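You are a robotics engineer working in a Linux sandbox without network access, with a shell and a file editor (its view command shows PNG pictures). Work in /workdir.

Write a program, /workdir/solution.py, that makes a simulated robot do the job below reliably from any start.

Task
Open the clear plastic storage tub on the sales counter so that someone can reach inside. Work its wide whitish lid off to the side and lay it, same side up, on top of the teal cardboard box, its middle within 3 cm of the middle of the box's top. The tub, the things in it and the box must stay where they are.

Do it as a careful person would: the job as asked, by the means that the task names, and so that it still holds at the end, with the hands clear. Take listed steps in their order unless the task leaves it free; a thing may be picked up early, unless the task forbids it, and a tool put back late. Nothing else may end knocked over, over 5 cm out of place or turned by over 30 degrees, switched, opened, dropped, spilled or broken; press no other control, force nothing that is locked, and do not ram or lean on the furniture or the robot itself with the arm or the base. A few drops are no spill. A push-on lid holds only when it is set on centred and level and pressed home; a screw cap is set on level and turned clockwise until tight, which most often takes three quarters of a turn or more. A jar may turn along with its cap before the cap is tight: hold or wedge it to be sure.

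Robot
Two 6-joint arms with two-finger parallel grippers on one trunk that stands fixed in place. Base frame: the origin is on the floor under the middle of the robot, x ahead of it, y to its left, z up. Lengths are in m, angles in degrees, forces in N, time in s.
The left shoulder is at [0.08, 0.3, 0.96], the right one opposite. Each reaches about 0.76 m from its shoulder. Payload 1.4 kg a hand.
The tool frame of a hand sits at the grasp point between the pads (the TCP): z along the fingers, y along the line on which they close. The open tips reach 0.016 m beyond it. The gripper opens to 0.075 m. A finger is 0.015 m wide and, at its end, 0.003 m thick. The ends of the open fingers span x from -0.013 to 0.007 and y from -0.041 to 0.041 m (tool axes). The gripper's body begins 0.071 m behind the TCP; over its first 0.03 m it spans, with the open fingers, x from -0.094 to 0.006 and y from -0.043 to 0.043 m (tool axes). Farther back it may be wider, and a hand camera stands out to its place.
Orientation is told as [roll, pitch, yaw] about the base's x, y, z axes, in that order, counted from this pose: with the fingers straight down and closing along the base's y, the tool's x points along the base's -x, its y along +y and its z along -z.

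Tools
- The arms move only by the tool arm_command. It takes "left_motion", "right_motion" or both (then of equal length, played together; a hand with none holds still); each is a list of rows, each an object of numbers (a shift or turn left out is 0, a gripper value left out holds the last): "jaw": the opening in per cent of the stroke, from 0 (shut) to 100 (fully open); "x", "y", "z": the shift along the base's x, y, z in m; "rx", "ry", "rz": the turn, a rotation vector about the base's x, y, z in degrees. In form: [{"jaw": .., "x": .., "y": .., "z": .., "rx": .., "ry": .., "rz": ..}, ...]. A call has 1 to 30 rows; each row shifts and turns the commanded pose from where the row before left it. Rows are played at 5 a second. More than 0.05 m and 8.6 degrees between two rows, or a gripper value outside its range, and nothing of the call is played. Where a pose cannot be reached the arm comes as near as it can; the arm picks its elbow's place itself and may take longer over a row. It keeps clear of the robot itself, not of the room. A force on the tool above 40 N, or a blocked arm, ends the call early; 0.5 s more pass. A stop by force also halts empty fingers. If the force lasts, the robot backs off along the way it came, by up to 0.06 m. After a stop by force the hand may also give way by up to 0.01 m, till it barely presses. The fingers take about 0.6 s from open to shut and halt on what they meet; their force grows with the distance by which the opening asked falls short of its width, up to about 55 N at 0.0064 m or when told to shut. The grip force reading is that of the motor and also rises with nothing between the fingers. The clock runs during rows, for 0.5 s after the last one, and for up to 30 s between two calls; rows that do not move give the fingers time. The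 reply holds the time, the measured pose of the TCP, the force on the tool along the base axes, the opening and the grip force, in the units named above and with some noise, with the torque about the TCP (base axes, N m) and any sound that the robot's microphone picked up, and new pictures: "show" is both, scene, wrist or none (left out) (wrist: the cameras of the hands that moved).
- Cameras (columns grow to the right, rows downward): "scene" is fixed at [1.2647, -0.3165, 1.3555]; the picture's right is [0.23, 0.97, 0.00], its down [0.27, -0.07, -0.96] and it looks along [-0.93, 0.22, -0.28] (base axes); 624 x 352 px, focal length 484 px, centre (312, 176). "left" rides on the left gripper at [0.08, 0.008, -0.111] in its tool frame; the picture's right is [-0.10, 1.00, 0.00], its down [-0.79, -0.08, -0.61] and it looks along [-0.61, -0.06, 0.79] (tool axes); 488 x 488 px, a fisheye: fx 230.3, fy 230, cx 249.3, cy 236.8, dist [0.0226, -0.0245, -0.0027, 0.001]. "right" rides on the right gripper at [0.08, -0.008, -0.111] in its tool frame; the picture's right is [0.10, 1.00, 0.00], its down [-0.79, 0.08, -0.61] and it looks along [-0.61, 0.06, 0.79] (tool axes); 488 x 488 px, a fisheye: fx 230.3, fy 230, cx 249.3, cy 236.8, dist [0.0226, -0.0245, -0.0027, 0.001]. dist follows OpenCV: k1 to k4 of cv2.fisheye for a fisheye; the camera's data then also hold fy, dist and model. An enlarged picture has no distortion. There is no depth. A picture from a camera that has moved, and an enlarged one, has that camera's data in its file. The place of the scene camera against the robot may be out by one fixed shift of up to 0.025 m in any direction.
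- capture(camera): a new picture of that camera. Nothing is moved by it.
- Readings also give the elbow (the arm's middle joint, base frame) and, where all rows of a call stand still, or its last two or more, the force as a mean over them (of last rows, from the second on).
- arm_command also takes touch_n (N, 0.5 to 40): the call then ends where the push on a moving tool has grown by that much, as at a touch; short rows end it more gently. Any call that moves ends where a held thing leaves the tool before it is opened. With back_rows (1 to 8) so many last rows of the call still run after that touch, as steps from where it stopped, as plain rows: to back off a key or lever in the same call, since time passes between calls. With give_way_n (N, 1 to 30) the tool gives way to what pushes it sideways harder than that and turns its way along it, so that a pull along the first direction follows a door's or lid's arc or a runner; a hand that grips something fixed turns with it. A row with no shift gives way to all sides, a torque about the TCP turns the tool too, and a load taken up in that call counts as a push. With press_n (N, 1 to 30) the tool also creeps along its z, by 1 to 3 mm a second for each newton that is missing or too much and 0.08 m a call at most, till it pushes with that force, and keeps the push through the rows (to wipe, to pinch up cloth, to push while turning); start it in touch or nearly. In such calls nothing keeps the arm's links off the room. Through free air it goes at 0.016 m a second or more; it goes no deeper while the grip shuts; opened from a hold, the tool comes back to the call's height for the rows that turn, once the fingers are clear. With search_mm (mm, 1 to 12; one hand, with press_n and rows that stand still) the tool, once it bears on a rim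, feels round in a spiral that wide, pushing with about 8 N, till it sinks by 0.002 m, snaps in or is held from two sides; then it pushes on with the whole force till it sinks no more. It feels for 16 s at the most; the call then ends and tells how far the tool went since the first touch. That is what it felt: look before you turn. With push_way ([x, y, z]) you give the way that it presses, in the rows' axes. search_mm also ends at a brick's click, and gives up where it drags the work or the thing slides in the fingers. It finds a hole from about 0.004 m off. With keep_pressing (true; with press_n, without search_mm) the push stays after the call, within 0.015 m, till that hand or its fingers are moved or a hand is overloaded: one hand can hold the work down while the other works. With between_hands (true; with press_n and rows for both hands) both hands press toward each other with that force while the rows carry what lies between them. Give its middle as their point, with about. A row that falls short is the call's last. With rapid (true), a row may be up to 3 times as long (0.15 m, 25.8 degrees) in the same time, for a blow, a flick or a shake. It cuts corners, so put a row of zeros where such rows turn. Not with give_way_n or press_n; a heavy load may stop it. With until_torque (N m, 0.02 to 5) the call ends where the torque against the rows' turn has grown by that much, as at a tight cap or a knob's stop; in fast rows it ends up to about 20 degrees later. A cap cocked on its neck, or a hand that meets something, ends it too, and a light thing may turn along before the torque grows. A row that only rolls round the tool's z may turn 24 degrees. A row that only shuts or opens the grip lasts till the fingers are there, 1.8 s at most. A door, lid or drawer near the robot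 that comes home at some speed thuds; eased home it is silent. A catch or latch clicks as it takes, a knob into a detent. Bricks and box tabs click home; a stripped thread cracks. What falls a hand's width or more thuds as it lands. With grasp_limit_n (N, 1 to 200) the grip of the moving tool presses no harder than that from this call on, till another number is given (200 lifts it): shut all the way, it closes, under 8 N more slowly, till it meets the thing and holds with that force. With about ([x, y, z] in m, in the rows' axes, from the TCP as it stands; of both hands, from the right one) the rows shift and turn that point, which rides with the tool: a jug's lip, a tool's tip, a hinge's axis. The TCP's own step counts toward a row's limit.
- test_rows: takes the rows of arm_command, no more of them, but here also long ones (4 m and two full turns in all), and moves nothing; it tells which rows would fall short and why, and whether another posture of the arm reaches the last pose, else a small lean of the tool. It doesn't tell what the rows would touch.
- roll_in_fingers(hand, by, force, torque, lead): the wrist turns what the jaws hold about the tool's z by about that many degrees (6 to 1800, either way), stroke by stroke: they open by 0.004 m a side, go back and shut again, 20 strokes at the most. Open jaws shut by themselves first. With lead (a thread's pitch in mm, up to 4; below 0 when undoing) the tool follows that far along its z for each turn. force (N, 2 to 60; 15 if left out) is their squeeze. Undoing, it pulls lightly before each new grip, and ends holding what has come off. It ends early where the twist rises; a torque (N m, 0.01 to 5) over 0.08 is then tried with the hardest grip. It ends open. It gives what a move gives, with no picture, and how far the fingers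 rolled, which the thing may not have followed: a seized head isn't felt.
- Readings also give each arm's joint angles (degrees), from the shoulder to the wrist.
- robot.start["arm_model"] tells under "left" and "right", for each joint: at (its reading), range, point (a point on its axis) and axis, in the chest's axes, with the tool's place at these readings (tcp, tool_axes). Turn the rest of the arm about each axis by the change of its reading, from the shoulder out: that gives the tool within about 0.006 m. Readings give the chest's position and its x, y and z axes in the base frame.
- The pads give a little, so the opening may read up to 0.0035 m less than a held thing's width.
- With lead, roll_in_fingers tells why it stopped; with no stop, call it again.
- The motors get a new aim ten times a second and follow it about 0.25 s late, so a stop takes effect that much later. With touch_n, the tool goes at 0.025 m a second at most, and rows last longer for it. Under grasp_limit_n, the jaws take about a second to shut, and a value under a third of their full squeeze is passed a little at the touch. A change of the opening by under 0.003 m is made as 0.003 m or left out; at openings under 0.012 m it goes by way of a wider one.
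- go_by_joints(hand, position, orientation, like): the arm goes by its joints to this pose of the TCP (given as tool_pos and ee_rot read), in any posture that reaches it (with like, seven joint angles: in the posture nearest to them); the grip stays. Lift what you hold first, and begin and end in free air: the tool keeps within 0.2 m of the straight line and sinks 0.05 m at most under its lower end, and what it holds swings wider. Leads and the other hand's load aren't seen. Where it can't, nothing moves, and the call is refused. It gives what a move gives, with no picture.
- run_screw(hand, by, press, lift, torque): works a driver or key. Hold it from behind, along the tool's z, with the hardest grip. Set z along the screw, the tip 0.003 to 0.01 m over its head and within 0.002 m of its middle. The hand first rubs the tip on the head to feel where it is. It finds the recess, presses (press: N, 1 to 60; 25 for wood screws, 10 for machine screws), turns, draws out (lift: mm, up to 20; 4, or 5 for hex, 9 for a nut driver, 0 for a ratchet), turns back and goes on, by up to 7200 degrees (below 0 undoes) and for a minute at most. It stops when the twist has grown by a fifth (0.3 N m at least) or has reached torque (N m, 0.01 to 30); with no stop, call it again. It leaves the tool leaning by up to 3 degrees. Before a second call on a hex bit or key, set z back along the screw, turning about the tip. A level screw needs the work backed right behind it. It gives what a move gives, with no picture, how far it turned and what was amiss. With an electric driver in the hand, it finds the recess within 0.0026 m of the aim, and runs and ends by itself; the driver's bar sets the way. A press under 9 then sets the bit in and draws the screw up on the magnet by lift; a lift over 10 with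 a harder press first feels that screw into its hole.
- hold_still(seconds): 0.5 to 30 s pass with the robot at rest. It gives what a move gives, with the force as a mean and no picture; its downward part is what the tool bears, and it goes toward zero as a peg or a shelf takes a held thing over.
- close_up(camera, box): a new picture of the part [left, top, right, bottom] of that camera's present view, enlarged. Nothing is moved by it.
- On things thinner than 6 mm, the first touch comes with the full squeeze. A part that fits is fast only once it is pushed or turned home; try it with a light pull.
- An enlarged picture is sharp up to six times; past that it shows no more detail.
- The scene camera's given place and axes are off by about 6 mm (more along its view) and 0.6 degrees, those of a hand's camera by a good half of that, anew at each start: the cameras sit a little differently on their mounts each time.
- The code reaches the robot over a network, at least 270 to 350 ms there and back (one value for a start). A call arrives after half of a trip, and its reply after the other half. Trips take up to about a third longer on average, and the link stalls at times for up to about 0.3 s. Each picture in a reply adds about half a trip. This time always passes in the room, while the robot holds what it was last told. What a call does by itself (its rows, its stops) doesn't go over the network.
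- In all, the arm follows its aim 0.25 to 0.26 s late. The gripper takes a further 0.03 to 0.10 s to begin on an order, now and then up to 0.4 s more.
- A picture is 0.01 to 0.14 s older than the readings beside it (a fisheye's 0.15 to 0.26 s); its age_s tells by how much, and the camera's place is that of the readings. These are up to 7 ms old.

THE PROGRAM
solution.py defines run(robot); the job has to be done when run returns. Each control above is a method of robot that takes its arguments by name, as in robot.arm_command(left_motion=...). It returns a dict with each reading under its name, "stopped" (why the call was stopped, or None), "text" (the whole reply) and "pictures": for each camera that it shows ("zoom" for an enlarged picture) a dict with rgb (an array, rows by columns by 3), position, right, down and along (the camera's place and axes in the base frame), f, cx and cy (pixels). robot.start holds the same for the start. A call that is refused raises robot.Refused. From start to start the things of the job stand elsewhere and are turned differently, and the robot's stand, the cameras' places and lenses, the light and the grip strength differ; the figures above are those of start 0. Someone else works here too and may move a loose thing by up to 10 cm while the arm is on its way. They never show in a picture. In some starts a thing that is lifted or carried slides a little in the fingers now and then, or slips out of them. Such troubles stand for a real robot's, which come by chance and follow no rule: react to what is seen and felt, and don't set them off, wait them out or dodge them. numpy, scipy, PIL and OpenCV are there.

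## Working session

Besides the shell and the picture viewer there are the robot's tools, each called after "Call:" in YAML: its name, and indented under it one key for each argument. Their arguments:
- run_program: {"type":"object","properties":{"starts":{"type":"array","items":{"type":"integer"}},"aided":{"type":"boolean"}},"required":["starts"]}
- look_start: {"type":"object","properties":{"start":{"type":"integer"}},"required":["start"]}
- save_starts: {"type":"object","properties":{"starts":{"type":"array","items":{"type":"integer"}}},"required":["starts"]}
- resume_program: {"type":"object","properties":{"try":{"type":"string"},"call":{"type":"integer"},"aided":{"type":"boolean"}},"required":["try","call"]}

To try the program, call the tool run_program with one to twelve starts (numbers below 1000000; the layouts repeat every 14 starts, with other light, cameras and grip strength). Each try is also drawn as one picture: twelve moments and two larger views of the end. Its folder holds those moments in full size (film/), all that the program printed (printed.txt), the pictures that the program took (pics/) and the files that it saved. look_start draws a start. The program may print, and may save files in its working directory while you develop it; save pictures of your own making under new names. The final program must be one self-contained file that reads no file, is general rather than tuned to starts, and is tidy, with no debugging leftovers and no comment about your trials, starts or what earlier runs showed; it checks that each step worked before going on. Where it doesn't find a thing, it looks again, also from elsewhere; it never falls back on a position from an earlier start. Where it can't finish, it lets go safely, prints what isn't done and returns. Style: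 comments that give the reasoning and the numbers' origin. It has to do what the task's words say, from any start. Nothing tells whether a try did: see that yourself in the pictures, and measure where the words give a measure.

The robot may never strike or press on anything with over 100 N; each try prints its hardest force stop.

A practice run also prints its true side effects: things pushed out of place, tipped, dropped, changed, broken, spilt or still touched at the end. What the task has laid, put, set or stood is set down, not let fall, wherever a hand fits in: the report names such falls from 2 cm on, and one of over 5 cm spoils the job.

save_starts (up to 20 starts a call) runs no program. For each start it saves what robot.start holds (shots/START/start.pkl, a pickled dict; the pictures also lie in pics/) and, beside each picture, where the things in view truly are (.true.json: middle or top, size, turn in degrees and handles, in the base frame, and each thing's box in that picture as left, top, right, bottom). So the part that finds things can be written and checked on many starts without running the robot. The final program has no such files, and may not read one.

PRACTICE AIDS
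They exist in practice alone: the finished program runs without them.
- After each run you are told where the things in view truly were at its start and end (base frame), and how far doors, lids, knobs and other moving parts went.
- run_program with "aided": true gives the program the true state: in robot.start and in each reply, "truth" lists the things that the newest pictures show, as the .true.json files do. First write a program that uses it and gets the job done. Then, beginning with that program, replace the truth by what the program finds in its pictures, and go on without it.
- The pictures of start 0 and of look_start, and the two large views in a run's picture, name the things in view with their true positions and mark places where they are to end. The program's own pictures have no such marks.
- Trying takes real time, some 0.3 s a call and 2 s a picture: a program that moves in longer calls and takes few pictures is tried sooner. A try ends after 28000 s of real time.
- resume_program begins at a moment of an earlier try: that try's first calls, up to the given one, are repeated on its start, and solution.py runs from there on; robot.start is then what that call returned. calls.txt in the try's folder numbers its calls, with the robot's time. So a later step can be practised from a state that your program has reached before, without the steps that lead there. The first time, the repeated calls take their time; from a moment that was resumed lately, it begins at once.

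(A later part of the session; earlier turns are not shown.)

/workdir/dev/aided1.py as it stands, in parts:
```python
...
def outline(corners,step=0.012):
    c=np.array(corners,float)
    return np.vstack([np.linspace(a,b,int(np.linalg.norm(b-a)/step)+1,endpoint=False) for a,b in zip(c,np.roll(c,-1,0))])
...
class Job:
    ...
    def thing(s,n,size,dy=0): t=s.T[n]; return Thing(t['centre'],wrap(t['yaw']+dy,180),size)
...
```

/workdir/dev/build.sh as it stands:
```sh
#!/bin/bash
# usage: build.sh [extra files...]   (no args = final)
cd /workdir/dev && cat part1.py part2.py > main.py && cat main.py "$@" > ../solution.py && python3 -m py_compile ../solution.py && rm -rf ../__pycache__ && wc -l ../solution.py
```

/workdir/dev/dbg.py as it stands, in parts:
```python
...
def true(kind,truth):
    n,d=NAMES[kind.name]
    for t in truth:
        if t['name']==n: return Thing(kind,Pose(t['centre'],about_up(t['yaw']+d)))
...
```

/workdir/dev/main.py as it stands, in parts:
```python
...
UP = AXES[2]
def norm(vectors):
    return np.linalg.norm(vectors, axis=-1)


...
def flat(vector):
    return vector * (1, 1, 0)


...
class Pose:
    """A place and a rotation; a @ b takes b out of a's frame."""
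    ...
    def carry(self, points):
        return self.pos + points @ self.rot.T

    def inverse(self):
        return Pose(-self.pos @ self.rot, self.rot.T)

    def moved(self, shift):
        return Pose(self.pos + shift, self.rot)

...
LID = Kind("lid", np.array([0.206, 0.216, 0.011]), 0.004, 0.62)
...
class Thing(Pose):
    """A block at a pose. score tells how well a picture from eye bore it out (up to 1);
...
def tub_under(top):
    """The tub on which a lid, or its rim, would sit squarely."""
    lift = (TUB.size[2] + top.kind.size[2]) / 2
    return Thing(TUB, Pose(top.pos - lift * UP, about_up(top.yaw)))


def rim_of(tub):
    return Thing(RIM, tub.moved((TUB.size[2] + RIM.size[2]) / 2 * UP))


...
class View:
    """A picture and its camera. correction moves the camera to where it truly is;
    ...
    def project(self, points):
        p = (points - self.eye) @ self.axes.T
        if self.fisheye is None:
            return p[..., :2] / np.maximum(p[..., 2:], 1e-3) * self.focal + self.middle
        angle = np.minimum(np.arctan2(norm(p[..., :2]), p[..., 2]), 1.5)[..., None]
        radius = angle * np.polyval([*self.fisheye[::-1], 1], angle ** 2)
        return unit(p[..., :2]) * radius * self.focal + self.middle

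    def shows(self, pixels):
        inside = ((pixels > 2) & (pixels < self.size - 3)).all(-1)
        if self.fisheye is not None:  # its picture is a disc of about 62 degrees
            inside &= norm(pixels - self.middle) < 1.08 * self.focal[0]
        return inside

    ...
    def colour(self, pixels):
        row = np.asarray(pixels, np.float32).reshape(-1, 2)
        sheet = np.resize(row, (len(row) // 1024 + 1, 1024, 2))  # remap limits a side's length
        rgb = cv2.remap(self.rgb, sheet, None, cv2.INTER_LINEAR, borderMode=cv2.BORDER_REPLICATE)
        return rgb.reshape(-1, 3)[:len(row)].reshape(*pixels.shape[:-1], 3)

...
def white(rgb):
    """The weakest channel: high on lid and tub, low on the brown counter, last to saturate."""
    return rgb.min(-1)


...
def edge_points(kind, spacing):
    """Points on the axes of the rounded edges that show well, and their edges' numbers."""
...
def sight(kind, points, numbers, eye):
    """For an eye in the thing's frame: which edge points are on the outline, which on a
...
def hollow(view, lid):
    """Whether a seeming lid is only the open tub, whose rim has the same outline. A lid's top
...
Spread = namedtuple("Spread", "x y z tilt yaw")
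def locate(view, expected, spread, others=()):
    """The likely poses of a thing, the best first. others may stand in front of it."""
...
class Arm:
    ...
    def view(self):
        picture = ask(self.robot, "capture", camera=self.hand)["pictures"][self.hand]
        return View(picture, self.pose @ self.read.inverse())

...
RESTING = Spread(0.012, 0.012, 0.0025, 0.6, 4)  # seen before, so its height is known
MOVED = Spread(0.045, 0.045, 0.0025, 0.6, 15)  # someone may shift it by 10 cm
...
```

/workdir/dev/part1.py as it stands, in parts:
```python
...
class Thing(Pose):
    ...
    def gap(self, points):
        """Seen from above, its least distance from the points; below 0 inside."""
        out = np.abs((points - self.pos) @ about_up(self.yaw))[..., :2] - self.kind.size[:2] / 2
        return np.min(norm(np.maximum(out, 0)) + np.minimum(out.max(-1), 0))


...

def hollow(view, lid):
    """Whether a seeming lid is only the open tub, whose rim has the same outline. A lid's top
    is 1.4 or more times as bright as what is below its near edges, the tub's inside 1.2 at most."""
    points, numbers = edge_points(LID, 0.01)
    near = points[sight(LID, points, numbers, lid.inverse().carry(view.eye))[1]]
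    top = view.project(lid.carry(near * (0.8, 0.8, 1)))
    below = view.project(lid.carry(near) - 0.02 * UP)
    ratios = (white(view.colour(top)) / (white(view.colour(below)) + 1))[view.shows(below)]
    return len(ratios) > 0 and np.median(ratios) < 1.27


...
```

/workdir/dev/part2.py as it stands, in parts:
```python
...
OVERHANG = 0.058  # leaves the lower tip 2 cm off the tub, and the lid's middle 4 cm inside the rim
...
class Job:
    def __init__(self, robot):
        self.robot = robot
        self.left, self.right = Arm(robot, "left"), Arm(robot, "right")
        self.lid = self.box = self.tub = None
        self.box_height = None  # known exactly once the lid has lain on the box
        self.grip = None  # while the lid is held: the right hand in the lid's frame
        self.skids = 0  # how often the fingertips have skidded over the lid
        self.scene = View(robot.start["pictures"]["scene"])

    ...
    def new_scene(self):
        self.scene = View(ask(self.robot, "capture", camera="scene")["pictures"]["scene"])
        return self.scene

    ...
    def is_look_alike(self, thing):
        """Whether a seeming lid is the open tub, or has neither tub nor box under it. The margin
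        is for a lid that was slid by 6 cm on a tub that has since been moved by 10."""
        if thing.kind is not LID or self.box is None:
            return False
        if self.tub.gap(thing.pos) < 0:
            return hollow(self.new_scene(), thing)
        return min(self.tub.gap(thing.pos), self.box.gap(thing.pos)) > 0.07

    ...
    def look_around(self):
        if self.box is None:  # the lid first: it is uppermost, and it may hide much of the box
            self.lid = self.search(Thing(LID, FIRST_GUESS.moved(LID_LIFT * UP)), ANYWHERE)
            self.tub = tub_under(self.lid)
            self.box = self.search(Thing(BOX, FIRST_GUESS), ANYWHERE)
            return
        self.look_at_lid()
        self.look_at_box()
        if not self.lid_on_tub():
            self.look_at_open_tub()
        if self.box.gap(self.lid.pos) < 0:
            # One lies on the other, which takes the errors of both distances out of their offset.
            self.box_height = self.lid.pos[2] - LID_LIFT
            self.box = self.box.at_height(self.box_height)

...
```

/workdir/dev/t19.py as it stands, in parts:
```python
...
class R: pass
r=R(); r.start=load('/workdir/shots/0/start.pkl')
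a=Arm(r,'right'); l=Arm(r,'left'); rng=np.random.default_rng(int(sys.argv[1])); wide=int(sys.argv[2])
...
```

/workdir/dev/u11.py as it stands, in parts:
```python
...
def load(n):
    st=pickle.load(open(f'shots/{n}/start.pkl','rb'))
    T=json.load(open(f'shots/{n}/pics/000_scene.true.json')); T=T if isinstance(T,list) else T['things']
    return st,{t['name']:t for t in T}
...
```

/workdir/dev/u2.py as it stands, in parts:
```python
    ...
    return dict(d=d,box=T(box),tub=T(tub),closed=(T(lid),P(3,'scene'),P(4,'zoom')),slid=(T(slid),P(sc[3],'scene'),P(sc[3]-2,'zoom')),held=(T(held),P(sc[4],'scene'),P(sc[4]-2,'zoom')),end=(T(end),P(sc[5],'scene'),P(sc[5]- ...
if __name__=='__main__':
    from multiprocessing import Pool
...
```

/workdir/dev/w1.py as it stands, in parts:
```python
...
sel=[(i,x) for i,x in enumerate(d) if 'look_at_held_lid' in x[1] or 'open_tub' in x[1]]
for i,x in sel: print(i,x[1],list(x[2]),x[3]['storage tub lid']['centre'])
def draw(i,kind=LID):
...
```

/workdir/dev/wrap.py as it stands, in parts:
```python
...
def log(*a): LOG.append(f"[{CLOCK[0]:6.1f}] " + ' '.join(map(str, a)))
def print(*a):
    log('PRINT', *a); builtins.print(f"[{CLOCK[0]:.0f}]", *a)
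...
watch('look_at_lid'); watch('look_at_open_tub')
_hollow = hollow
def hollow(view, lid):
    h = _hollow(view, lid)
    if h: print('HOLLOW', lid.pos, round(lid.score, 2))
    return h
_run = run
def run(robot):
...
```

```bash
cd /workdir; cat runs/041_start7002/calls.txt | sed -n 18,50p | tr '\n' ';'; cat runs/041_start7002/pics/000_scene.json; ls runs/041_start7002/pics/*.png | sed 's/.*\///' | tr '\n' ' '
```

```text
18 41.9 s arm_command;19 42.2 s close_up;20 45.1 s arm_command;21 46.5 s arm_command;22 50.2 s arm_command;23 50.5 s close_up;24 52.0 s capture;25 52.5 s capture;26 54.0 s close_up;27 55.5 s capture;28 56.1 s capture;29 58.9 s capture;30 61.0 s capture;31 61.5 s close_up;32 63.0 s capture;33 63.5 s capture;34 65.1 s close_up;35 66.7 s capture;36 67.2 s capture;37 69.6 s capture;38 71.6 s capture;39 72.2 s close_up;40 73.6 s capture;41 74.2 s capture;42 75.7 s close_up;43 77.2 s capture;44 77.8 s capture;45 80.2 s capture;46 82.2 s capture;47 82.7 s close_up;48 84.3 s capture;49 84.8 s capture;50 86.4 s close_up;{"position": [0.3664, -0.9053, 1.4153], "right": [0.9677, -0.2521, 0.0], "down": [-0.0874, -0.3353, -0.9381], "along": [0.2365, 0.9077, -0.3465], "f": 483.6, "cx": 312.0, "cy": 176.0, "age_s": 0.074}000_left.png 000_right.png 000_scene.png 001_scene.png 002_zoom.png 003_scene.png 004_zoom.png 008_left.png 009_zoom.png 012_zoom.png 021_zoom.png 023_zoom.png 029_zoom.png 030_scene.png 031_scene.png 032_zoom.png 033_scene.png 034_left.png 035_left.png 036_scene.png 037_zoom.png 038_scene.png 039_scene.png 040_zoom.png 041_scene.png 042_left.png 043_left.png 044_scene.png 045_zoom.png 046_scene.png 047_scene.png 048_zoom.png 049_scene.png 050_left.png 051_left.png 052_scene.png 053_zoom.png 054_scene.png 055_scene.png 056_zoom.png 057_scene.png 058_left.png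 059_left.png 060_scene.png 061_zoom.png 062_scene.png 063_scene.png 064_zoom.png 065_scene.png 066_left.png 067_left.png 068_scene.png 069_zoom.png 070_scene.png 071_scene.png 072_zoom.png 073_scene.png 074_left.png 075_left.png 076_scene.png 077_zoom.png 078_zoom.png 082_right.png 083_zoom.png 086_zoom.png 087_scene.png 088_zoom.png 089_scene.png 090_left.png 091_left.png 092_scene.png 093_zoom.png 094_scene.png 095_zoom.png 096_scene.png 097_left.png 098_left.png 099_scene.png 100_zoom.png 101_scene.png 102_zoom.png 103_scene.png 104_left.png 105_left.png 106_scene.png 107_zoom.png 
```

View /workdir/runs/041_start7002/film.png

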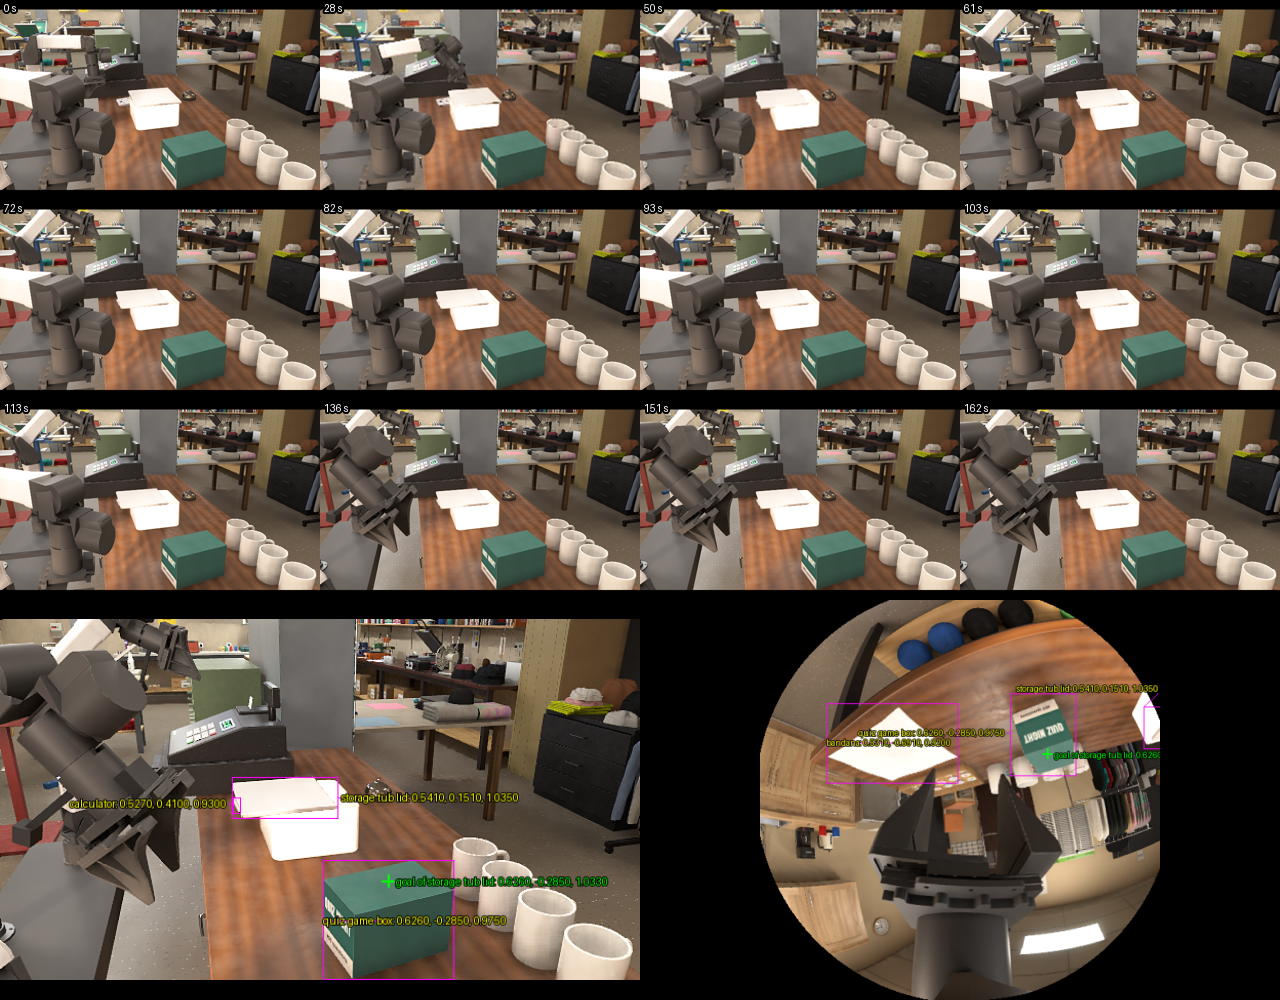

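```bash
cd /workdir/dev; cat > w5.py <<'E'
import json,numpy as np
from PIL import Image
exec(open('main.py').read())
R='../runs/041_start7002/pics/'
def pic(n):
    d=json.load(open(R+n+'.json')); d['rgb']=np.asarray(Image.open(R+n+'.png').convert('RGB')); return d
sc=View(pic('030_scene'))
exp=Thing(LID,Pose((0.541,0.151,1.035)))
b=locate(View(pic('029_zoom')),exp,Spread(.012,.012,.012,.6,4))[0]
print(b.score,b.pos,b.yaw)
for n in ('030_scene','033_scene','036_scene'):
    v=View(pic(n))
    points, numbers = edge_points(LID, 0.01)
    near = points[sight(LID, points, numbers, b.inverse().carry(v.eye))[1]]
    top = v.project(b.carry(near * (0.8, 0.8, 1))); below = v.project(b.carry(near) - 0.02 * UP)
    print(hollow(v,b), np.round(white(v.colour(top))), np.round(white(v.colour(below))))
a=np.vstack([np.hstack([pic('002_zoom')['rgb'],pic('029_zoom')['rgb']]),np.pad(np.hstack([pic('035_left')['rgb'],pic('082_right')['rgb']]),((0,0),(0,272),(0,0)))])
Image.fromarray(a).save('/tmp/w5.png')
E
python3 w5.py
```

```text
0.8317046387193671 [0.55016618 0.1608746  1.02710403] 0.46023695706344314
True [254. 255. 255. 254. 255. 255. 255. 255. 255. 254. 255. 255. 254. 255.
 254. 254. 253. 254. 255. 252. 251. 250. 249. 248. 247. 248. 248. 248.
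 247. 245. 244. 243. 242. 241. 241. 241. 242. 242. 242.] [ 49.  48.  58. 217. 252. 255. 255. 255. 254. 255. 254. 254. 255. 255.
 255. 255. 255. 255. 255.  68.  71.  78. 121. 144. 157. 170. 207. 218.
 220. 223. 223. 224. 227. 226. 215. 170. 126. 108. 109.]
True [255. 255. 254. 255. 255. 255. 255. 255. 255. 255. 255. 254. 254. 255.
 254. 254. 253. 254. 254. 252. 251. 250. 250. 249. 249. 249. 248. 247.
 246. 246. 244. 243. 242. 241. 240. 241. 241. 241. 241.] [ 49.  48.  59. 216. 252. 255. 255. 255. 255. 255. 255. 255. 254. 254.
 255. 255. 255. 255. 255.  68.  71.  78. 121. 144. 157. 170. 207. 218.
 221. 224. 223. 224. 226. 226. 214. 169. 126. 109. 108.]
True [254. 254. 254. 255. 255. 255. 254. 255. 255. 255. 255. 255. 255. 254.
 254. 254. 253. 254. 255. 251. 251. 251. 250. 249. 249. 249. 248. 248.
 247. 246. 245. 243. 243. 242. 242. 242. 242. 242. 242.] [ 49.  48.  59. 216. 253. 255. 255. 255. 255. 255. 254. 255. 255. 255.
 255. 255. 255. 255. 255.  67.  71.  79. 121. 144. 157. 170. 206. 219.
 220. 223. 222. 224. 226. 225. 215. 170. 127. 109. 109.]
```

View /tmp/w5.png

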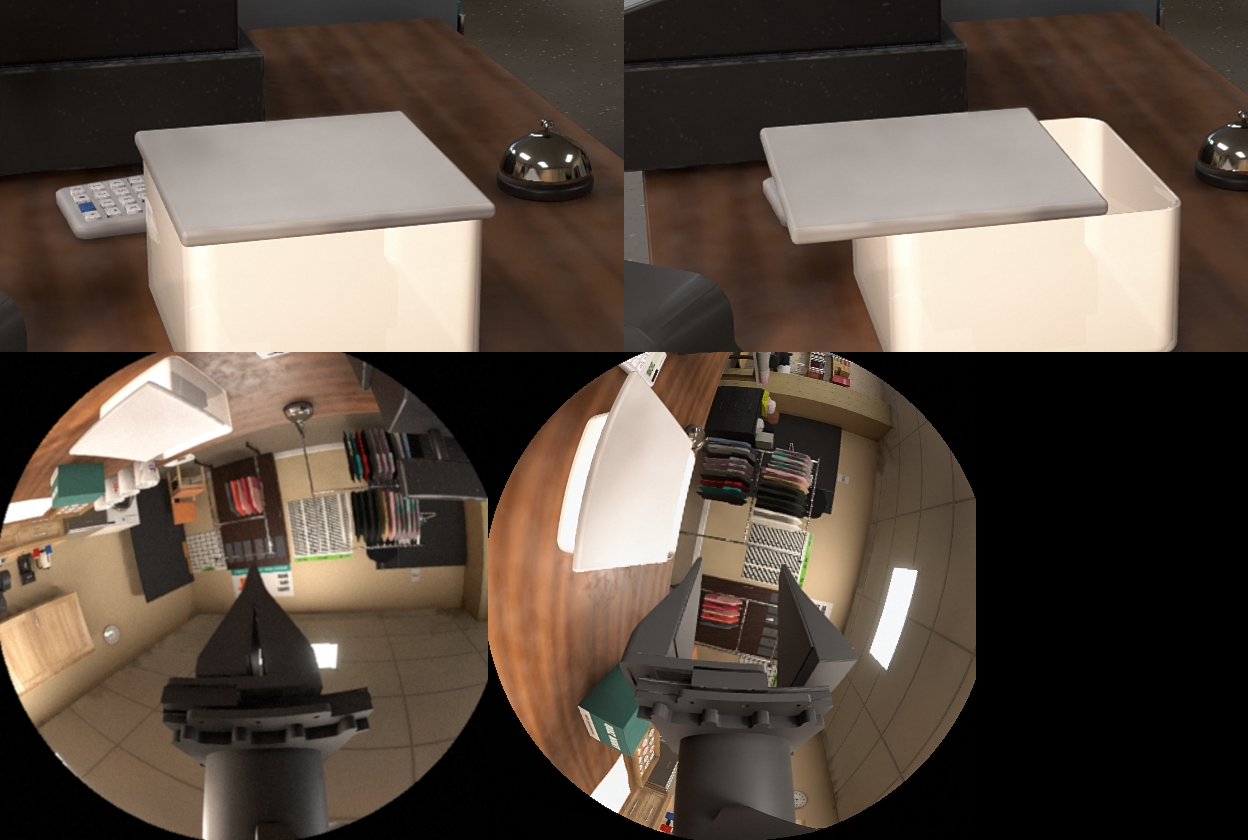

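```bash
cd /workdir/dev; cat u13.py | head -70; ls ../shots | wc -l; ls ../shots/6000 ../shots/6000/pics; python3 -c "
import pickle
d=pickle.load(open('survey2.pkl','rb')); print(type(d),len(d)); x=d[0] if isinstance(d,list) else list(d.items())[0]; print(x)
d=pickle.load(open('tubset.pkl','rb')); print(type(d),len(d)); print(str(d[0])[:700])"
```

```text
import sys
sys.path.insert(0,'dev')
from u2 import *
np.set_printoptions(precision=3,suppress=True,linewidth=200)
D=pickle.load(open('dev/tubset.pkl','rb'))[1:]; out=[]
for o in D:
    row=[]
    for p,z in ((o['d']+'/pics/001_scene.png',o['d']+'/pics/002_zoom.png'),):
        cs=[]
        for q in (p,z):
            v=View(pic(q)); c=v.colour(v.project(o['box'][0]+np.c_[0.02*lattice((1,1),1),np.full(9,0.055)])).mean(0); cs.append(c[1]/c[0])
        row.append(cs[1]/cs[0])
    out.append(row)
print('zoom/scene g/r on box top',np.sort(np.ravel(out)))
220
../shots/6000:
pics
start.pkl

../shots/6000/pics:
000_left.json
000_left.png
000_left.true.json
000_right.json
000_right.png
000_right.true.json
000_scene.json
000_scene.png
000_scene.true.json
<class 'list'> 220
{'n': 6000, 'bs': np.float64(0.7516036654281771), 'ls': np.float64(0.9789938288022122), 'be': np.float64(0.023764032710129647), 'le': np.float64(0.018786464682097385), 'rel': np.float64(0.00520467730792085), 'lv': np.float64(1.0), 'bv': np.float64(1.0), 'hv': np.float64(1.0), 'el': np.float64(15.968670771838395), 'az': np.float64(-1.7237430825672158), 'dist': np.float64(0.7838140684325688), 'top': np.float32(238.64223), 'mean': np.float32(117.39064)}
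<class 'list'> 46
{'d': 'runs/017_start100', 'box': (array([ 0.63116029, -0.29117514,  0.98173427]), array([[ 0.14752566,  0.9890562 , -0.00200565],
       [-0.98904179,  0.14751121, -0.00606475],
       [-0.00570252,  0.00287838,  0.9999796 ]]), np.float64(0.9811071315298772)), 'tub': (array([0.60799821, 0.1420441 , 0.98365134]), array([[ 0.99999869,  0.00161769,  0.        ],
       [-0.00161769,  0.99999869,  0.        ],
       [ 0.        ,  0.        ,  1.        ]]), 0.0), 'closed': ((array([0.60799821, 0.1420441 , 1.04415134]), array([[ 0.99999641,  0.00161295, -0.00214149],
       [-0.00161769,  0.99999625, -0.0022115 ],
       [ 0.00213791,  0.00221496,  0.99999526]]), np.float64(0.9925927026408343)
```

```bash
cd /workdir/dev; cat u2.py | head -30; python3 -c "
import pickle
d=pickle.load(open('tubset.pkl','rb'))
o=d[5]
for k,v in o.items(): print(k,str(v)[:300])"; cat > w6.py <<'E'
import sys,glob,json,pickle,os,numpy as np
from PIL import Image
exec(open('/workdir/dev/main.py').read())
def pic(p):
    d=json.load(open(p[:-4]+'.json')); d['rgb']=np.asarray(Image.open(p).convert('RGB')); return d
def ratio(view,lid):
    points, numbers = edge_points(LID, 0.01)
    near = points[sight(LID, points, numbers, lid.inverse().carry(view.eye))[1]]
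    top = view.project(lid.carry(near * (0.8, 0.8, 1))); below = view.project(lid.carry(near) - 0.02 * UP)
    r=(white(view.colour(top)) / (white(view.colour(below)) + 1))[view.shows(below)]
    return np.median(r) if len(r) else np.nan
if __name__=='__main__':
    part=int(sys.argv[1]); cache='/workdir/dev/ratio%d.pkl'%part
    out=pickle.load(open(cache,'rb')) if os.path.exists(cache) else {}
    for n in sorted(map(int,os.listdir('/workdir/shots'))):
        if n%2!=part or n in out: continue
        p='/workdir/shots/%d/pics/000_scene'%n
        t=[x for x in json.load(open(p+'.true.json')) if x['name']=='storage tub lid'] if isinstance(json.load(open(p+'.true.json')),list) else [x for x in json.load(open(p+'.true.json'))['things'] if x['name']=='storage tub lid']
        v=View(pic(p+'.png'))
        b=locate(v,Thing(LID,Pose(t[0]['centre'])),Spread(.015,.015,.015,.6,1))[0]
        out[n]=(ratio(v,b),b.score)
    pickle.dump(out,open(cache,'wb'))
E
(OMP_NUM_THREADS=1 python3 w6.py 0 & OMP_NUM_THREADS=1 python3 w6.py 1; wait); python3 -c "
import pickle
d={**pickle.load(open('ratio0.pkl','rb')),**pickle.load(open('ratio1.pkl','rb'))}
print([(n,round(float(r),2),round(float(s),2)) for n,(r,s) in sorted(d.items(),key=lambda x:x[1][0])[:30]])
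import numpy as np;print(np.nanpercentile([r for r,s in d.values()],[0,5,25,50,75,100]))"
```

```text
# build a data set: scene pictures with lid/box/tub poses
import sys, glob, json, pickle, cv2, numpy as np
sys.path.insert(0,'dev')
from main import *
def pic(p):
    d=json.load(open(p[:-4]+'.json')); d['rgb']=cv2.imread(p)[...,::-1].copy(); return d
def one(d):
    P=lambda n,k: d+'/pics/%03d_%s.png'%(n,k)
    import os
    sc=[int(p.split('/')[-1][:3]) for p in sorted(glob.glob(d+'/pics/*_scene.png'))]
    if sc[:3]!=[0,1,3] or len(sc)!=6: return None
    v=lambda n,k: View(pic(P(n,k)))
    box=locate(v(1,'scene'),Thing(BOX,FIRST_GUESS),ANYWHERE)[0]
    box=locate(v(2,'zoom'),box,ANYWHERE._replace(x=.014,y=.014,z=.014))[0]
    c=locate(v(3,'scene'),Thing(LID,FIRST_GUESS.moved(LID_LIFT*UP)),ANYWHERE,[box])
    c.sort(key=lambda lid: -lid.score-0.5*standing_out(v(3,'scene'),TUB,tub_under(lid).pos[None],lid.rot,[lid,box])[0])
    lid=locate(v(4,'zoom'),c[0],ANYWHERE._replace(x=.014,y=.014,z=.014),[box])[0]
    tub=tub_under(lid)
    try:
        slid=locate(v(sc[3]-2,'zoom'),lid,MOVED,[box])[0]
        held=locate(v(sc[4]-2,'zoom'),Thing(LID,slid.moved(0.065*UP)),SLID,[box])[0]
        end=locate(v(sc[5]-2,'zoom'),Thing(LID,Pose(box.pos+LID_LIFT*UP)),Spread(.014,.014,.008,.6,60),[box])[0]
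    except Exception as e: return None
    T=lambda t:(t.pos,t.rot,t.score)
    return dict(d=d,box=T(box),tub=T(tub),closed=(T(lid),P(3,'scene'),P(4,'zoom')),slid=(T(slid),P(sc[3],'scene'),P(sc[3]-2,'zoom')),held=(T(held),P(sc[4],'scene'),P(sc[4]-2,'zoom')),end=(T(end),P(sc[5],'scene'),P(sc[5]-2,'zoom')))
if __name__=='__main__':
    from multiprocessing import Pool
    ds=sorted(glob.glob('runs/01[89]_*')+glob.glob('runs/02[235]_*')+glob.glob('runs/01[3-7]_*'))
    with Pool(2) as p: out=[o for o in p.map(one,ds) if o]
    pickle.dump(out,open('dev/tubset.pkl','wb'))
d runs/018_start1003
box (array([ 0.53567393, -0.11392732,  0.98191805]), array([[ 0.72866124, -0.68484946,  0.00583236],
       [ 0.68478604,  0.72867763,  0.00984816],
       [-0.01099442, -0.00318205,  0.9999345 ]]), np.float64(0.7096321847603883))
tub (array([0.54880053, 0.14721524, 0.98046144]), array([[ 0.99996878, -0.00790177,  0.        ],
       [ 0.00790177,  0.99996878,  0.        ],
       [ 0.        ,  0.        ,  1.        ]]), 0.0)
closed ((array([0.54880053, 0.14721524, 1.04096144]), array([[ 0.99996233, -0.00793082,  0.00352677],
       [ 0.00790172,  0.99993525,  0.00818854],
       [-0.00359149, -0.00816036,  0.99996025]]), np.float64(0.9854568948745275)), 'runs/018_start1003/pics/003_scene.png', 'runs/018_start1003/pics/004_zoom
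slid ((array([0.48709151, 0.14944226, 1.04132601]), array([[ 9.99990269e-01,  9.72586293e-04,  4.30295884e-03],
       [-1.01246472e-03,  9.99956472e-01,  9.27522400e-03],
       [-4.29375058e-03, -9.27949034e-03,  9.99947726e-01]]), np.float64(0.9757981558567884)), 'runs/018_start1003/pics/031_scene.png
held ((array([0.47348491, 0.17843316, 1.09210747]), array([[ 0.99948032, -0.02998639,  0.01182828],
       [ 0.02971065,  0.99929764,  0.02283634],
       [-0.01250476, -0.02247304,  0.99966924]]), np.float64(0.8828345488364774)), 'runs/018_start1003/pics/052_scene.png', 'runs/018_start1003/pics/050_zoom
end ((array([ 0.54184055, -0.11687362,  1.04362221]), array([[ 0.99621899,  0.08681299,  0.00335163],
       [-0.08684383,  0.99616627,  0.0105311 ],
       [-0.00242455, -0.01078235,  0.99993893]]), np.float64(0.97318834732961)), 'runs/018_start1003/pics/080_scene.png', 'runs/018_start1003/pics/078_zoo
[(6113, 1.36, 0.96), (68, 1.42, 0.92), (6054, 1.44, 0.98), (6027, 1.5, 0.97), (6132, 1.53, 0.95), (6035, 1.58, 0.94), (46, 1.58, 0.98), (6129, 1.59, 0.98), (6029, 1.6, 0.97), (6117, 1.6, 0.98), (6103, 1.61, 0.88), (6016, 1.62, 0.94), (6074, 1.62, 0.98), (4, 1.64, 0.97), (59, 1.64, 0.91), (79, 1.65, 0.98), (6071, 1.67, 0.97), (6099, 1.68, 0.97), (6022, 1.68, 0.98), (6078, 1.69, 0.97), (6025, 1.69, 0.96), (28, 1.7, 0.98), (14, 1.7, 0.96), (6100, 1.72, 0.95), (6052, 1.72, 0.98), (21, 1.72, 0.98), (6096, 1.73, 0.95), (6128, 1.73, 0.91), (10, 1.73, 0.97), (6126, 1.75, 0.98)]
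[1.36200917 1.61670008 1.82889393 1.95413703 2.09395075 2.57737112]
```

```bash
cd /workdir/dev; cat > w7.py <<'E'
from w6 import *
from multiprocessing import Pool
def one(d):
    zs=sorted(glob.glob(d+'/pics/*_zoom.png')); P=d+'/pics/'
    if 'Done' not in open(d+'/printed.txt').read(): return None
    sc=View(pic(P+'001_scene.png'))
    c=locate(sc,Thing(LID,Pose((0.575,0.19,1.035))),Spread(.025,.03,.015,.6,2))[0]
    lid=locate(View(pic(P+'002_zoom.png'),whole=sc),c,Spread(.014,.014,.014,.6,2))[0]
    closed=ratio(sc,lid); closed_z=ratio(View(pic(P+'002_zoom.png')),lid)
    v=View(pic(zs[-1]),whole=sc)
    rim=locate(v,rim_of(tub_under(lid)),RESTING)[0]
    res=[]
    for sh in ((0,0,0),(-0.058,0,0),(-0.03,0,0),(0,-0.058,0),(0,0.058,0)):
        e=Thing(LID,lid.moved(np.array(sh)))
        b=locate(v,e,RESTING)[0]
        res.append((round(float(b.score),2),int(1000*norm(b.pos-e.pos)),int(1000*norm(flat(b.pos-lid.pos)))))
    b=locate(v,Thing(LID,lid.moved(np.array((-0.058,0,0)))),MOVED)[0]
    return os.path.basename(d)[9:],'closed %.2f zoom %.2f open %.2f rim %.2f'%(closed,closed_z,ratio(v,lid),rim.score),res,'wide',round(float(b.score),2),int(1000*norm(flat(b.pos-lid.pos))),round(float(ratio(v,b)),2)
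if __name__=='__main__':
    ds=sorted(glob.glob('../runs/036_*')+glob.glob('../runs/037_*')+glob.glob('../runs/041_*'))
    with Pool(2) as p:
        for o in p.map(one,ds):
            if o: print(*o)
E
OMP_NUM_THREADS=1 python3 w7.py
```

```text
6020 closed 2.20 zoom 2.36 open 0.51 rim 0.74 [(0.63, 10, 6), (0.49, 44, 77), (0.56, 38, 15), (0.59, 33, 32), (0.52, 10, 53)] wide 0.6 20 1.0
6050 closed 1.75 zoom 1.83 open 0.80 rim 0.97 [(0.78, 17, 8), (0.43, 33, 26), (0.78, 25, 9), (0.77, 59, 8), (0.77, 61, 8)] wide 0.78 9 0.77
6054 closed 1.44 zoom 1.47 open 0.76 rim 0.98 [(0.77, 29, 21), (0.76, 66, 21), (0.77, 43, 21), (0.74, 79, 19), (0.78, 39, 23)] wide 0.78 22 0.92
6060 closed 1.77 zoom 1.92 open 0.49 rim 0.90 [(0.78, 37, 31), (0.61, 34, 41), (0.78, 48, 31), (0.76, 89, 29), (0.79, 32, 32)] wide 0.79 32 0.49
6072 closed 2.17 zoom 2.22 open 1.06 rim 0.96 [(0.79, 23, 18), (0.53, 30, 38), (0.8, 35, 19), (0.76, 69, 10), (0.81, 33, 29)] wide 0.79 19 1.08
6093 closed 2.01 zoom 2.11 open 0.94 rim 0.96 [(0.82, 35, 28), (0.81, 70, 28), (0.81, 48, 28), (0.79, 87, 26), (0.62, 25, 47)] wide 0.83 29 0.85
6098 closed 2.24 zoom 2.34 open 1.09 rim 0.91 [(0.8, 10, 2), (0.61, 28, 32), (0.79, 30, 2), (0.56, 39, 41), (0.77, 55, 3)] wide 0.79 2 0.92
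6103 closed 1.58 zoom 2.00 open 0.89 rim 0.90 [(0.77, 12, 9), (0.63, 66, 20), (0.65, 42, 19), (0.75, 53, 13), (0.53, 14, 47)] wide 0.77 10 0.87
6106 closed 2.00 zoom 1.97 open 1.01 rim 0.98 [(0.76, 25, 14), (0.46, 10, 55), (0.76, 39, 14), (0.76, 48, 14), (0.39, 28, 37)] wide 0.76 14 0.96
6113 closed 1.37 zoom 1.61 open 1.07 rim 0.97 [(0.83, 29, 22), (0.82, 68, 22), (0.83, 44, 22), (0.8, 80, 20), (0.58, 27, 39)] wide 0.83 22 0.62
6123 closed 2.42 zoom 2.58 open 1.15 rim 0.95 [(0.79, 13, 3), (0.56, 29, 78), (0.8, 29, 5), (0.52, 46, 13), (0.54, 19, 62)] wide 0.68 57 1.58
6125 closed 1.81 zoom 1.96 open 0.99 rim 0.98 [(0.87, 10, 0), (0.82, 56, 3), (0.85, 31, 0), (0.82, 57, 2), (0.86, 58, 1)] wide 0.87 0 1.03
6017 closed 2.27 zoom 2.40 open 1.06 rim 0.98 [(0.84, 11, 0), (0.5, 23, 36), (0.85, 30, 2), (0.54, 12, 52), (0.81, 58, 0)] wide 0.84 0 1.05
6035 closed 1.59 zoom 1.65 open 0.79 rim 0.94 [(0.76, 33, 26), (0.47, 17, 46), (0.76, 44, 26), (0.73, 84, 23), (0.62, 26, 44)] wide 0.77 27 0.43
6046 closed 1.94 zoom 1.98 open 0.97 rim 0.98 [(0.82, 15, 4), (0.81, 56, 4), (0.82, 30, 4), (0.46, 35, 23), (0.8, 62, 3)] wide 0.82 4 0.87
6075 closed 1.98 zoom 1.97 open 0.96 rim 0.96 [(0.84, 11, 7), (0.57, 86, 45), (0.84, 25, 7), (0.83, 50, 8), (0.47, 17, 61)] wide 0.84 7 0.94
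6080 closed 1.88 zoom 1.98 open 0.97 rim 0.97 [(0.8, 14, 3), (0.45, 14, 47), (0.8, 30, 5), (0.79, 55, 6), (0.77, 60, 1)] wide 0.8 4 1.0
6085 closed 2.45 zoom 2.54 open 1.07 rim 0.97 [(0.81, 12, 3), (0.53, 16, 57), (0.8, 31, 5), (0.79, 46, 13), (0.81, 29, 34)] wide 0.81 16 0.46
6095 closed 2.16 zoom 2.28 open 1.03 rim 0.95 [(0.76, 13, 11), (0.5, 27, 37), (0.75, 36, 8), (0.73, 42, 20), (0.53, 48, 11)] wide 0.76 13 0.39
6099 closed 1.68 zoom 1.76 open 1.00 rim 0.98 [(0.84, 10, 3), (0.55, 21, 74), (0.84, 33, 2), (0.81, 57, 2), (0.83, 54, 5)] wide 0.84 3 0.83
6116 closed 1.79 zoom 1.93 open 0.95 rim 0.97 [(0.8, 14, 5), (0.59, 13, 58), (0.81, 30, 3), (0.58, 53, 11), (0.78, 61, 2)] wide 0.81 3 0.98
6126 closed 1.76 zoom 1.79 open 0.90 rim 0.98 [(0.8, 14, 3), (0.43, 22, 46), (0.8, 30, 3), (0.62, 58, 5), (0.78, 61, 2)] wide 0.8 3 0.8
6132 closed 1.53 zoom 1.98 open 0.57 rim 0.82 [(0.75, 18, 14), (0.46, 36, 35), (0.74, 36, 15), (0.71, 69, 11), (0.5, 11, 65)] wide 0.75 15 0.57
6135 closed 1.98 zoom 2.27 open 0.93 rim 0.94 [(0.82, 12, 6), (0.78, 46, 13), (0.82, 29, 3), (0.81, 58, 7), (0.61, 28, 50)] wide 0.83 6 0.96
7000 closed 2.03 zoom 2.13 open 0.86 rim 0.96 [(0.78, 17, 7), (0.31, 25, 34), (0.78, 27, 8), (0.55, 52, 16), (0.76, 62, 7)] wide 0.78 8 0.9
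7001 closed 1.90 zoom 1.91 open 0.96 rim 0.79 [(0.69, 14, 7), (0.61, 46, 13), (0.69, 24, 9), (0.58, 26, 56), (0.67, 81, 51)] wide 0.69 8 0.91
7003 closed 1.83 zoom 1.97 open 0.88 rim 0.91 [(0.77, 11, 1), (0.36, 11, 61), (0.77, 30, 2), (0.74, 55, 3), (0.46, 12, 63)] wide 0.77 1 0.94
7004 closed 2.44 zoom 2.65 open 0.85 rim 0.90 [(0.69, 10, 2), (0.39, 35, 47), (0.68, 32, 1), (0.67, 50, 10), (0.51, 47, 11)] wide 0.49 177 1.0
7005 closed 1.75 zoom 1.77 open 0.79 rim 0.94 [(0.8, 20, 10), (0.3, 24, 36), (0.8, 26, 10), (0.78, 59, 10), (0.43, 11, 60)] wide 0.8 10 0.74
7006 closed 1.82 zoom 1.86 open 0.84 rim 0.85 [(0.66, 10, 6), (0.41, 23, 42), (0.66, 33, 3), (0.6, 25, 41), (0.36, 8, 54)] wide 0.43 224 0.85
7007 closed 1.80 zoom 2.24 open 1.00 rim 0.85 [(0.74, 12, 3), (0.45, 29, 86), (0.74, 28, 4), (0.72, 57, 3), (0.69, 63, 18)] wide 0.74 4 1.05
7008 closed 2.22 zoom 2.35 open 0.75 rim 0.98 [(0.79, 14, 3), (0.61, 23, 36), (0.63, 9, 34), (0.79, 55, 5), (0.6, 15, 45)] wide 0.79 4 0.57
7009 closed 1.90 zoom 2.01 open 0.93 rim 0.98 [(0.84, 10, 1), (0.36, 58, 47), (0.61, 55, 34), (0.81, 53, 6), (0.51, 31, 30)] wide 0.84 1 0.86
7010 closed 2.20 zoom 2.35 open 1.00 rim 0.97 [(0.78, 23, 13), (0.62, 32, 28), (0.66, 21, 24), (0.6, 12, 53), (0.57, 14, 63)] wide 0.62 28 0.94
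7011 closed 2.03 zoom 2.14 open 0.94 rim 0.97 [(0.8, 24, 16), (0.62, 19, 43), (0.8, 23, 16), (0.56, 24, 49), (0.53, 19, 66)] wide 0.63 43 1.03
```

```bash
cd /workdir/dev && python3 - <<'E'
def edit(p,pairs):
    s=open(p).read()
    for old,new in pairs:
        assert s.count(old)==1,old
        s=s.replace(old,new)
    open(p,'w').write(s)
edit('part1.py',[('''def hollow(view, lid):
    """Whether a seeming lid is only the open tub, whose rim has the same outline. A lid's top
    is 1.4 or more times as bright as what is below its near edges, the tub's inside 1.2 at most."""
''','''def top_contrast(view, lid):
    """How many times as bright a lid's top is as what shows below its near edges."""
'''),('''    return len(ratios) > 0 and np.median(ratios) < 1.27
''','''    return np.median(ratios) if len(ratios) else np.inf
''')])
edit('part2.py',[('''        if self.tub.gap(thing.pos) < 0:
            return hollow(self.new_scene(), thing)
''','''        if norm(flat(thing.pos - self.tub.pos)) < OVERHANG - 0.013:
            # The open tub's rim has a lid's outline, but its inside is at most 1.2 times as bright
            # as its wall. Glare on the wall does the same to a true lid, but did so from the first.
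            return top_contrast(self.new_scene(), thing) < min(1.27, 0.8 * self.closed_contrast)
'''.replace('OVERHANG - 0.013','0.045')),
('''            self.tub = tub_under(self.lid)
            self.box =''','''            self.tub = tub_under(self.lid)
            self.closed_contrast = top_contrast(self.scene, self.lid)
            self.box ='''),
('''        self.box_height = None  # known''','''        self.closed_contrast = None  # of the lid against the tub, at the first look
        self.box_height = None  # known''')])
edit('wrap.py',[('''_hollow = hollow
def hollow(view, lid):
    h = _hollow(view, lid)
    if h: print('HOLLOW', lid.pos, round(lid.score, 2))
    return h
''','''_top_contrast = top_contrast
def top_contrast(view, lid):
    h = _top_contrast(view, lid)
    log('   top_contrast', h)
    if h < 1.3: print('LOW CONTRAST', round(h, 2), lid.pos, round(lid.score, 2))
    return h
''')])
E
./build.sh wrap.py
```

```text
1203 ../solution.py
```

Call:
run_program:
  starts: [7002]
  aided: true

```text
start 7002: the program ran to its end; ended at 168 s after 76 calls; force stops 0; side effects: none; picture: runs/042_start7002/film.png
truly, at the start (base frame, m): storage tub lid middle [0.6, 0.15, 1.035], turned -90.0 degrees; quiz game box middle [0.626, -0.285, 0.975], turned 99.0 degrees; calculator middle [0.527, 0.41, 0.93], turned -85.0 degrees; till void key middle [0.416, 0.581, 1.096], slid to -0.0 (shut 0.0, open 0.002); clear storage tub middle [0.6, 0.15, 0.975], turned -90.0 degrees; bandana middle [0.531, -0.691, 0.92], its own corners [[0.386, -0.544, 0.921], [0.383, -0.825, 0.921], [0.667, -0.833, 0.921], [0.67, -0.551, 0.921]], 100% lying open; till cash drawer middle [0.395, 0.7, 0.956], slid to 0.0 (shut 0.0, open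 0.3)
truly, at the end (base frame, m): storage tub lid middle [0.626, -0.288, 1.035], turned -66.0 degrees; quiz game box middle [0.626, -0.285, 0.975], turned 99.0 degrees; calculator middle [0.527, 0.41, 0.93], turned -85.0 degrees; wooden block middle [0.583, 0.188, 0.979], turned -92.0 degrees; wooden block middle [0.581, 0.157, 0.979], turned -92.0 degrees; bandana middle [0.531, -0.691, 0.92], its own corners [[0.386, -0.544, 0.921], [0.383, -0.825, 0.921], [0.667, -0.833, 0.921], [0.67, -0.551, 0.921]], 100% lying open
truly, parts that move: till void key slides from 0 (shut) to 2 (open) mm: -0 at the start, -0 to -0 on the way, -0 at the end; till cash drawer slides from 0 (shut) to 300 (open) mm: 0 at the start, 0 to 0 on the way, 0 at the end; till five key slides from 0 (shut) to 2 (open) mm: -0 at the start, -0 to -0 on the way, -0 at the end; till one key slides from 0 (shut) to 2 (open) mm: -0 at the start, -0 to -0 on the way, -0 at the end
[0] LOW CONTRAST 1.0 [0.6096 0.1555 1.029 ] 0.93
[160] Done: the lid lies on the box, 2 mm from its middle.
```

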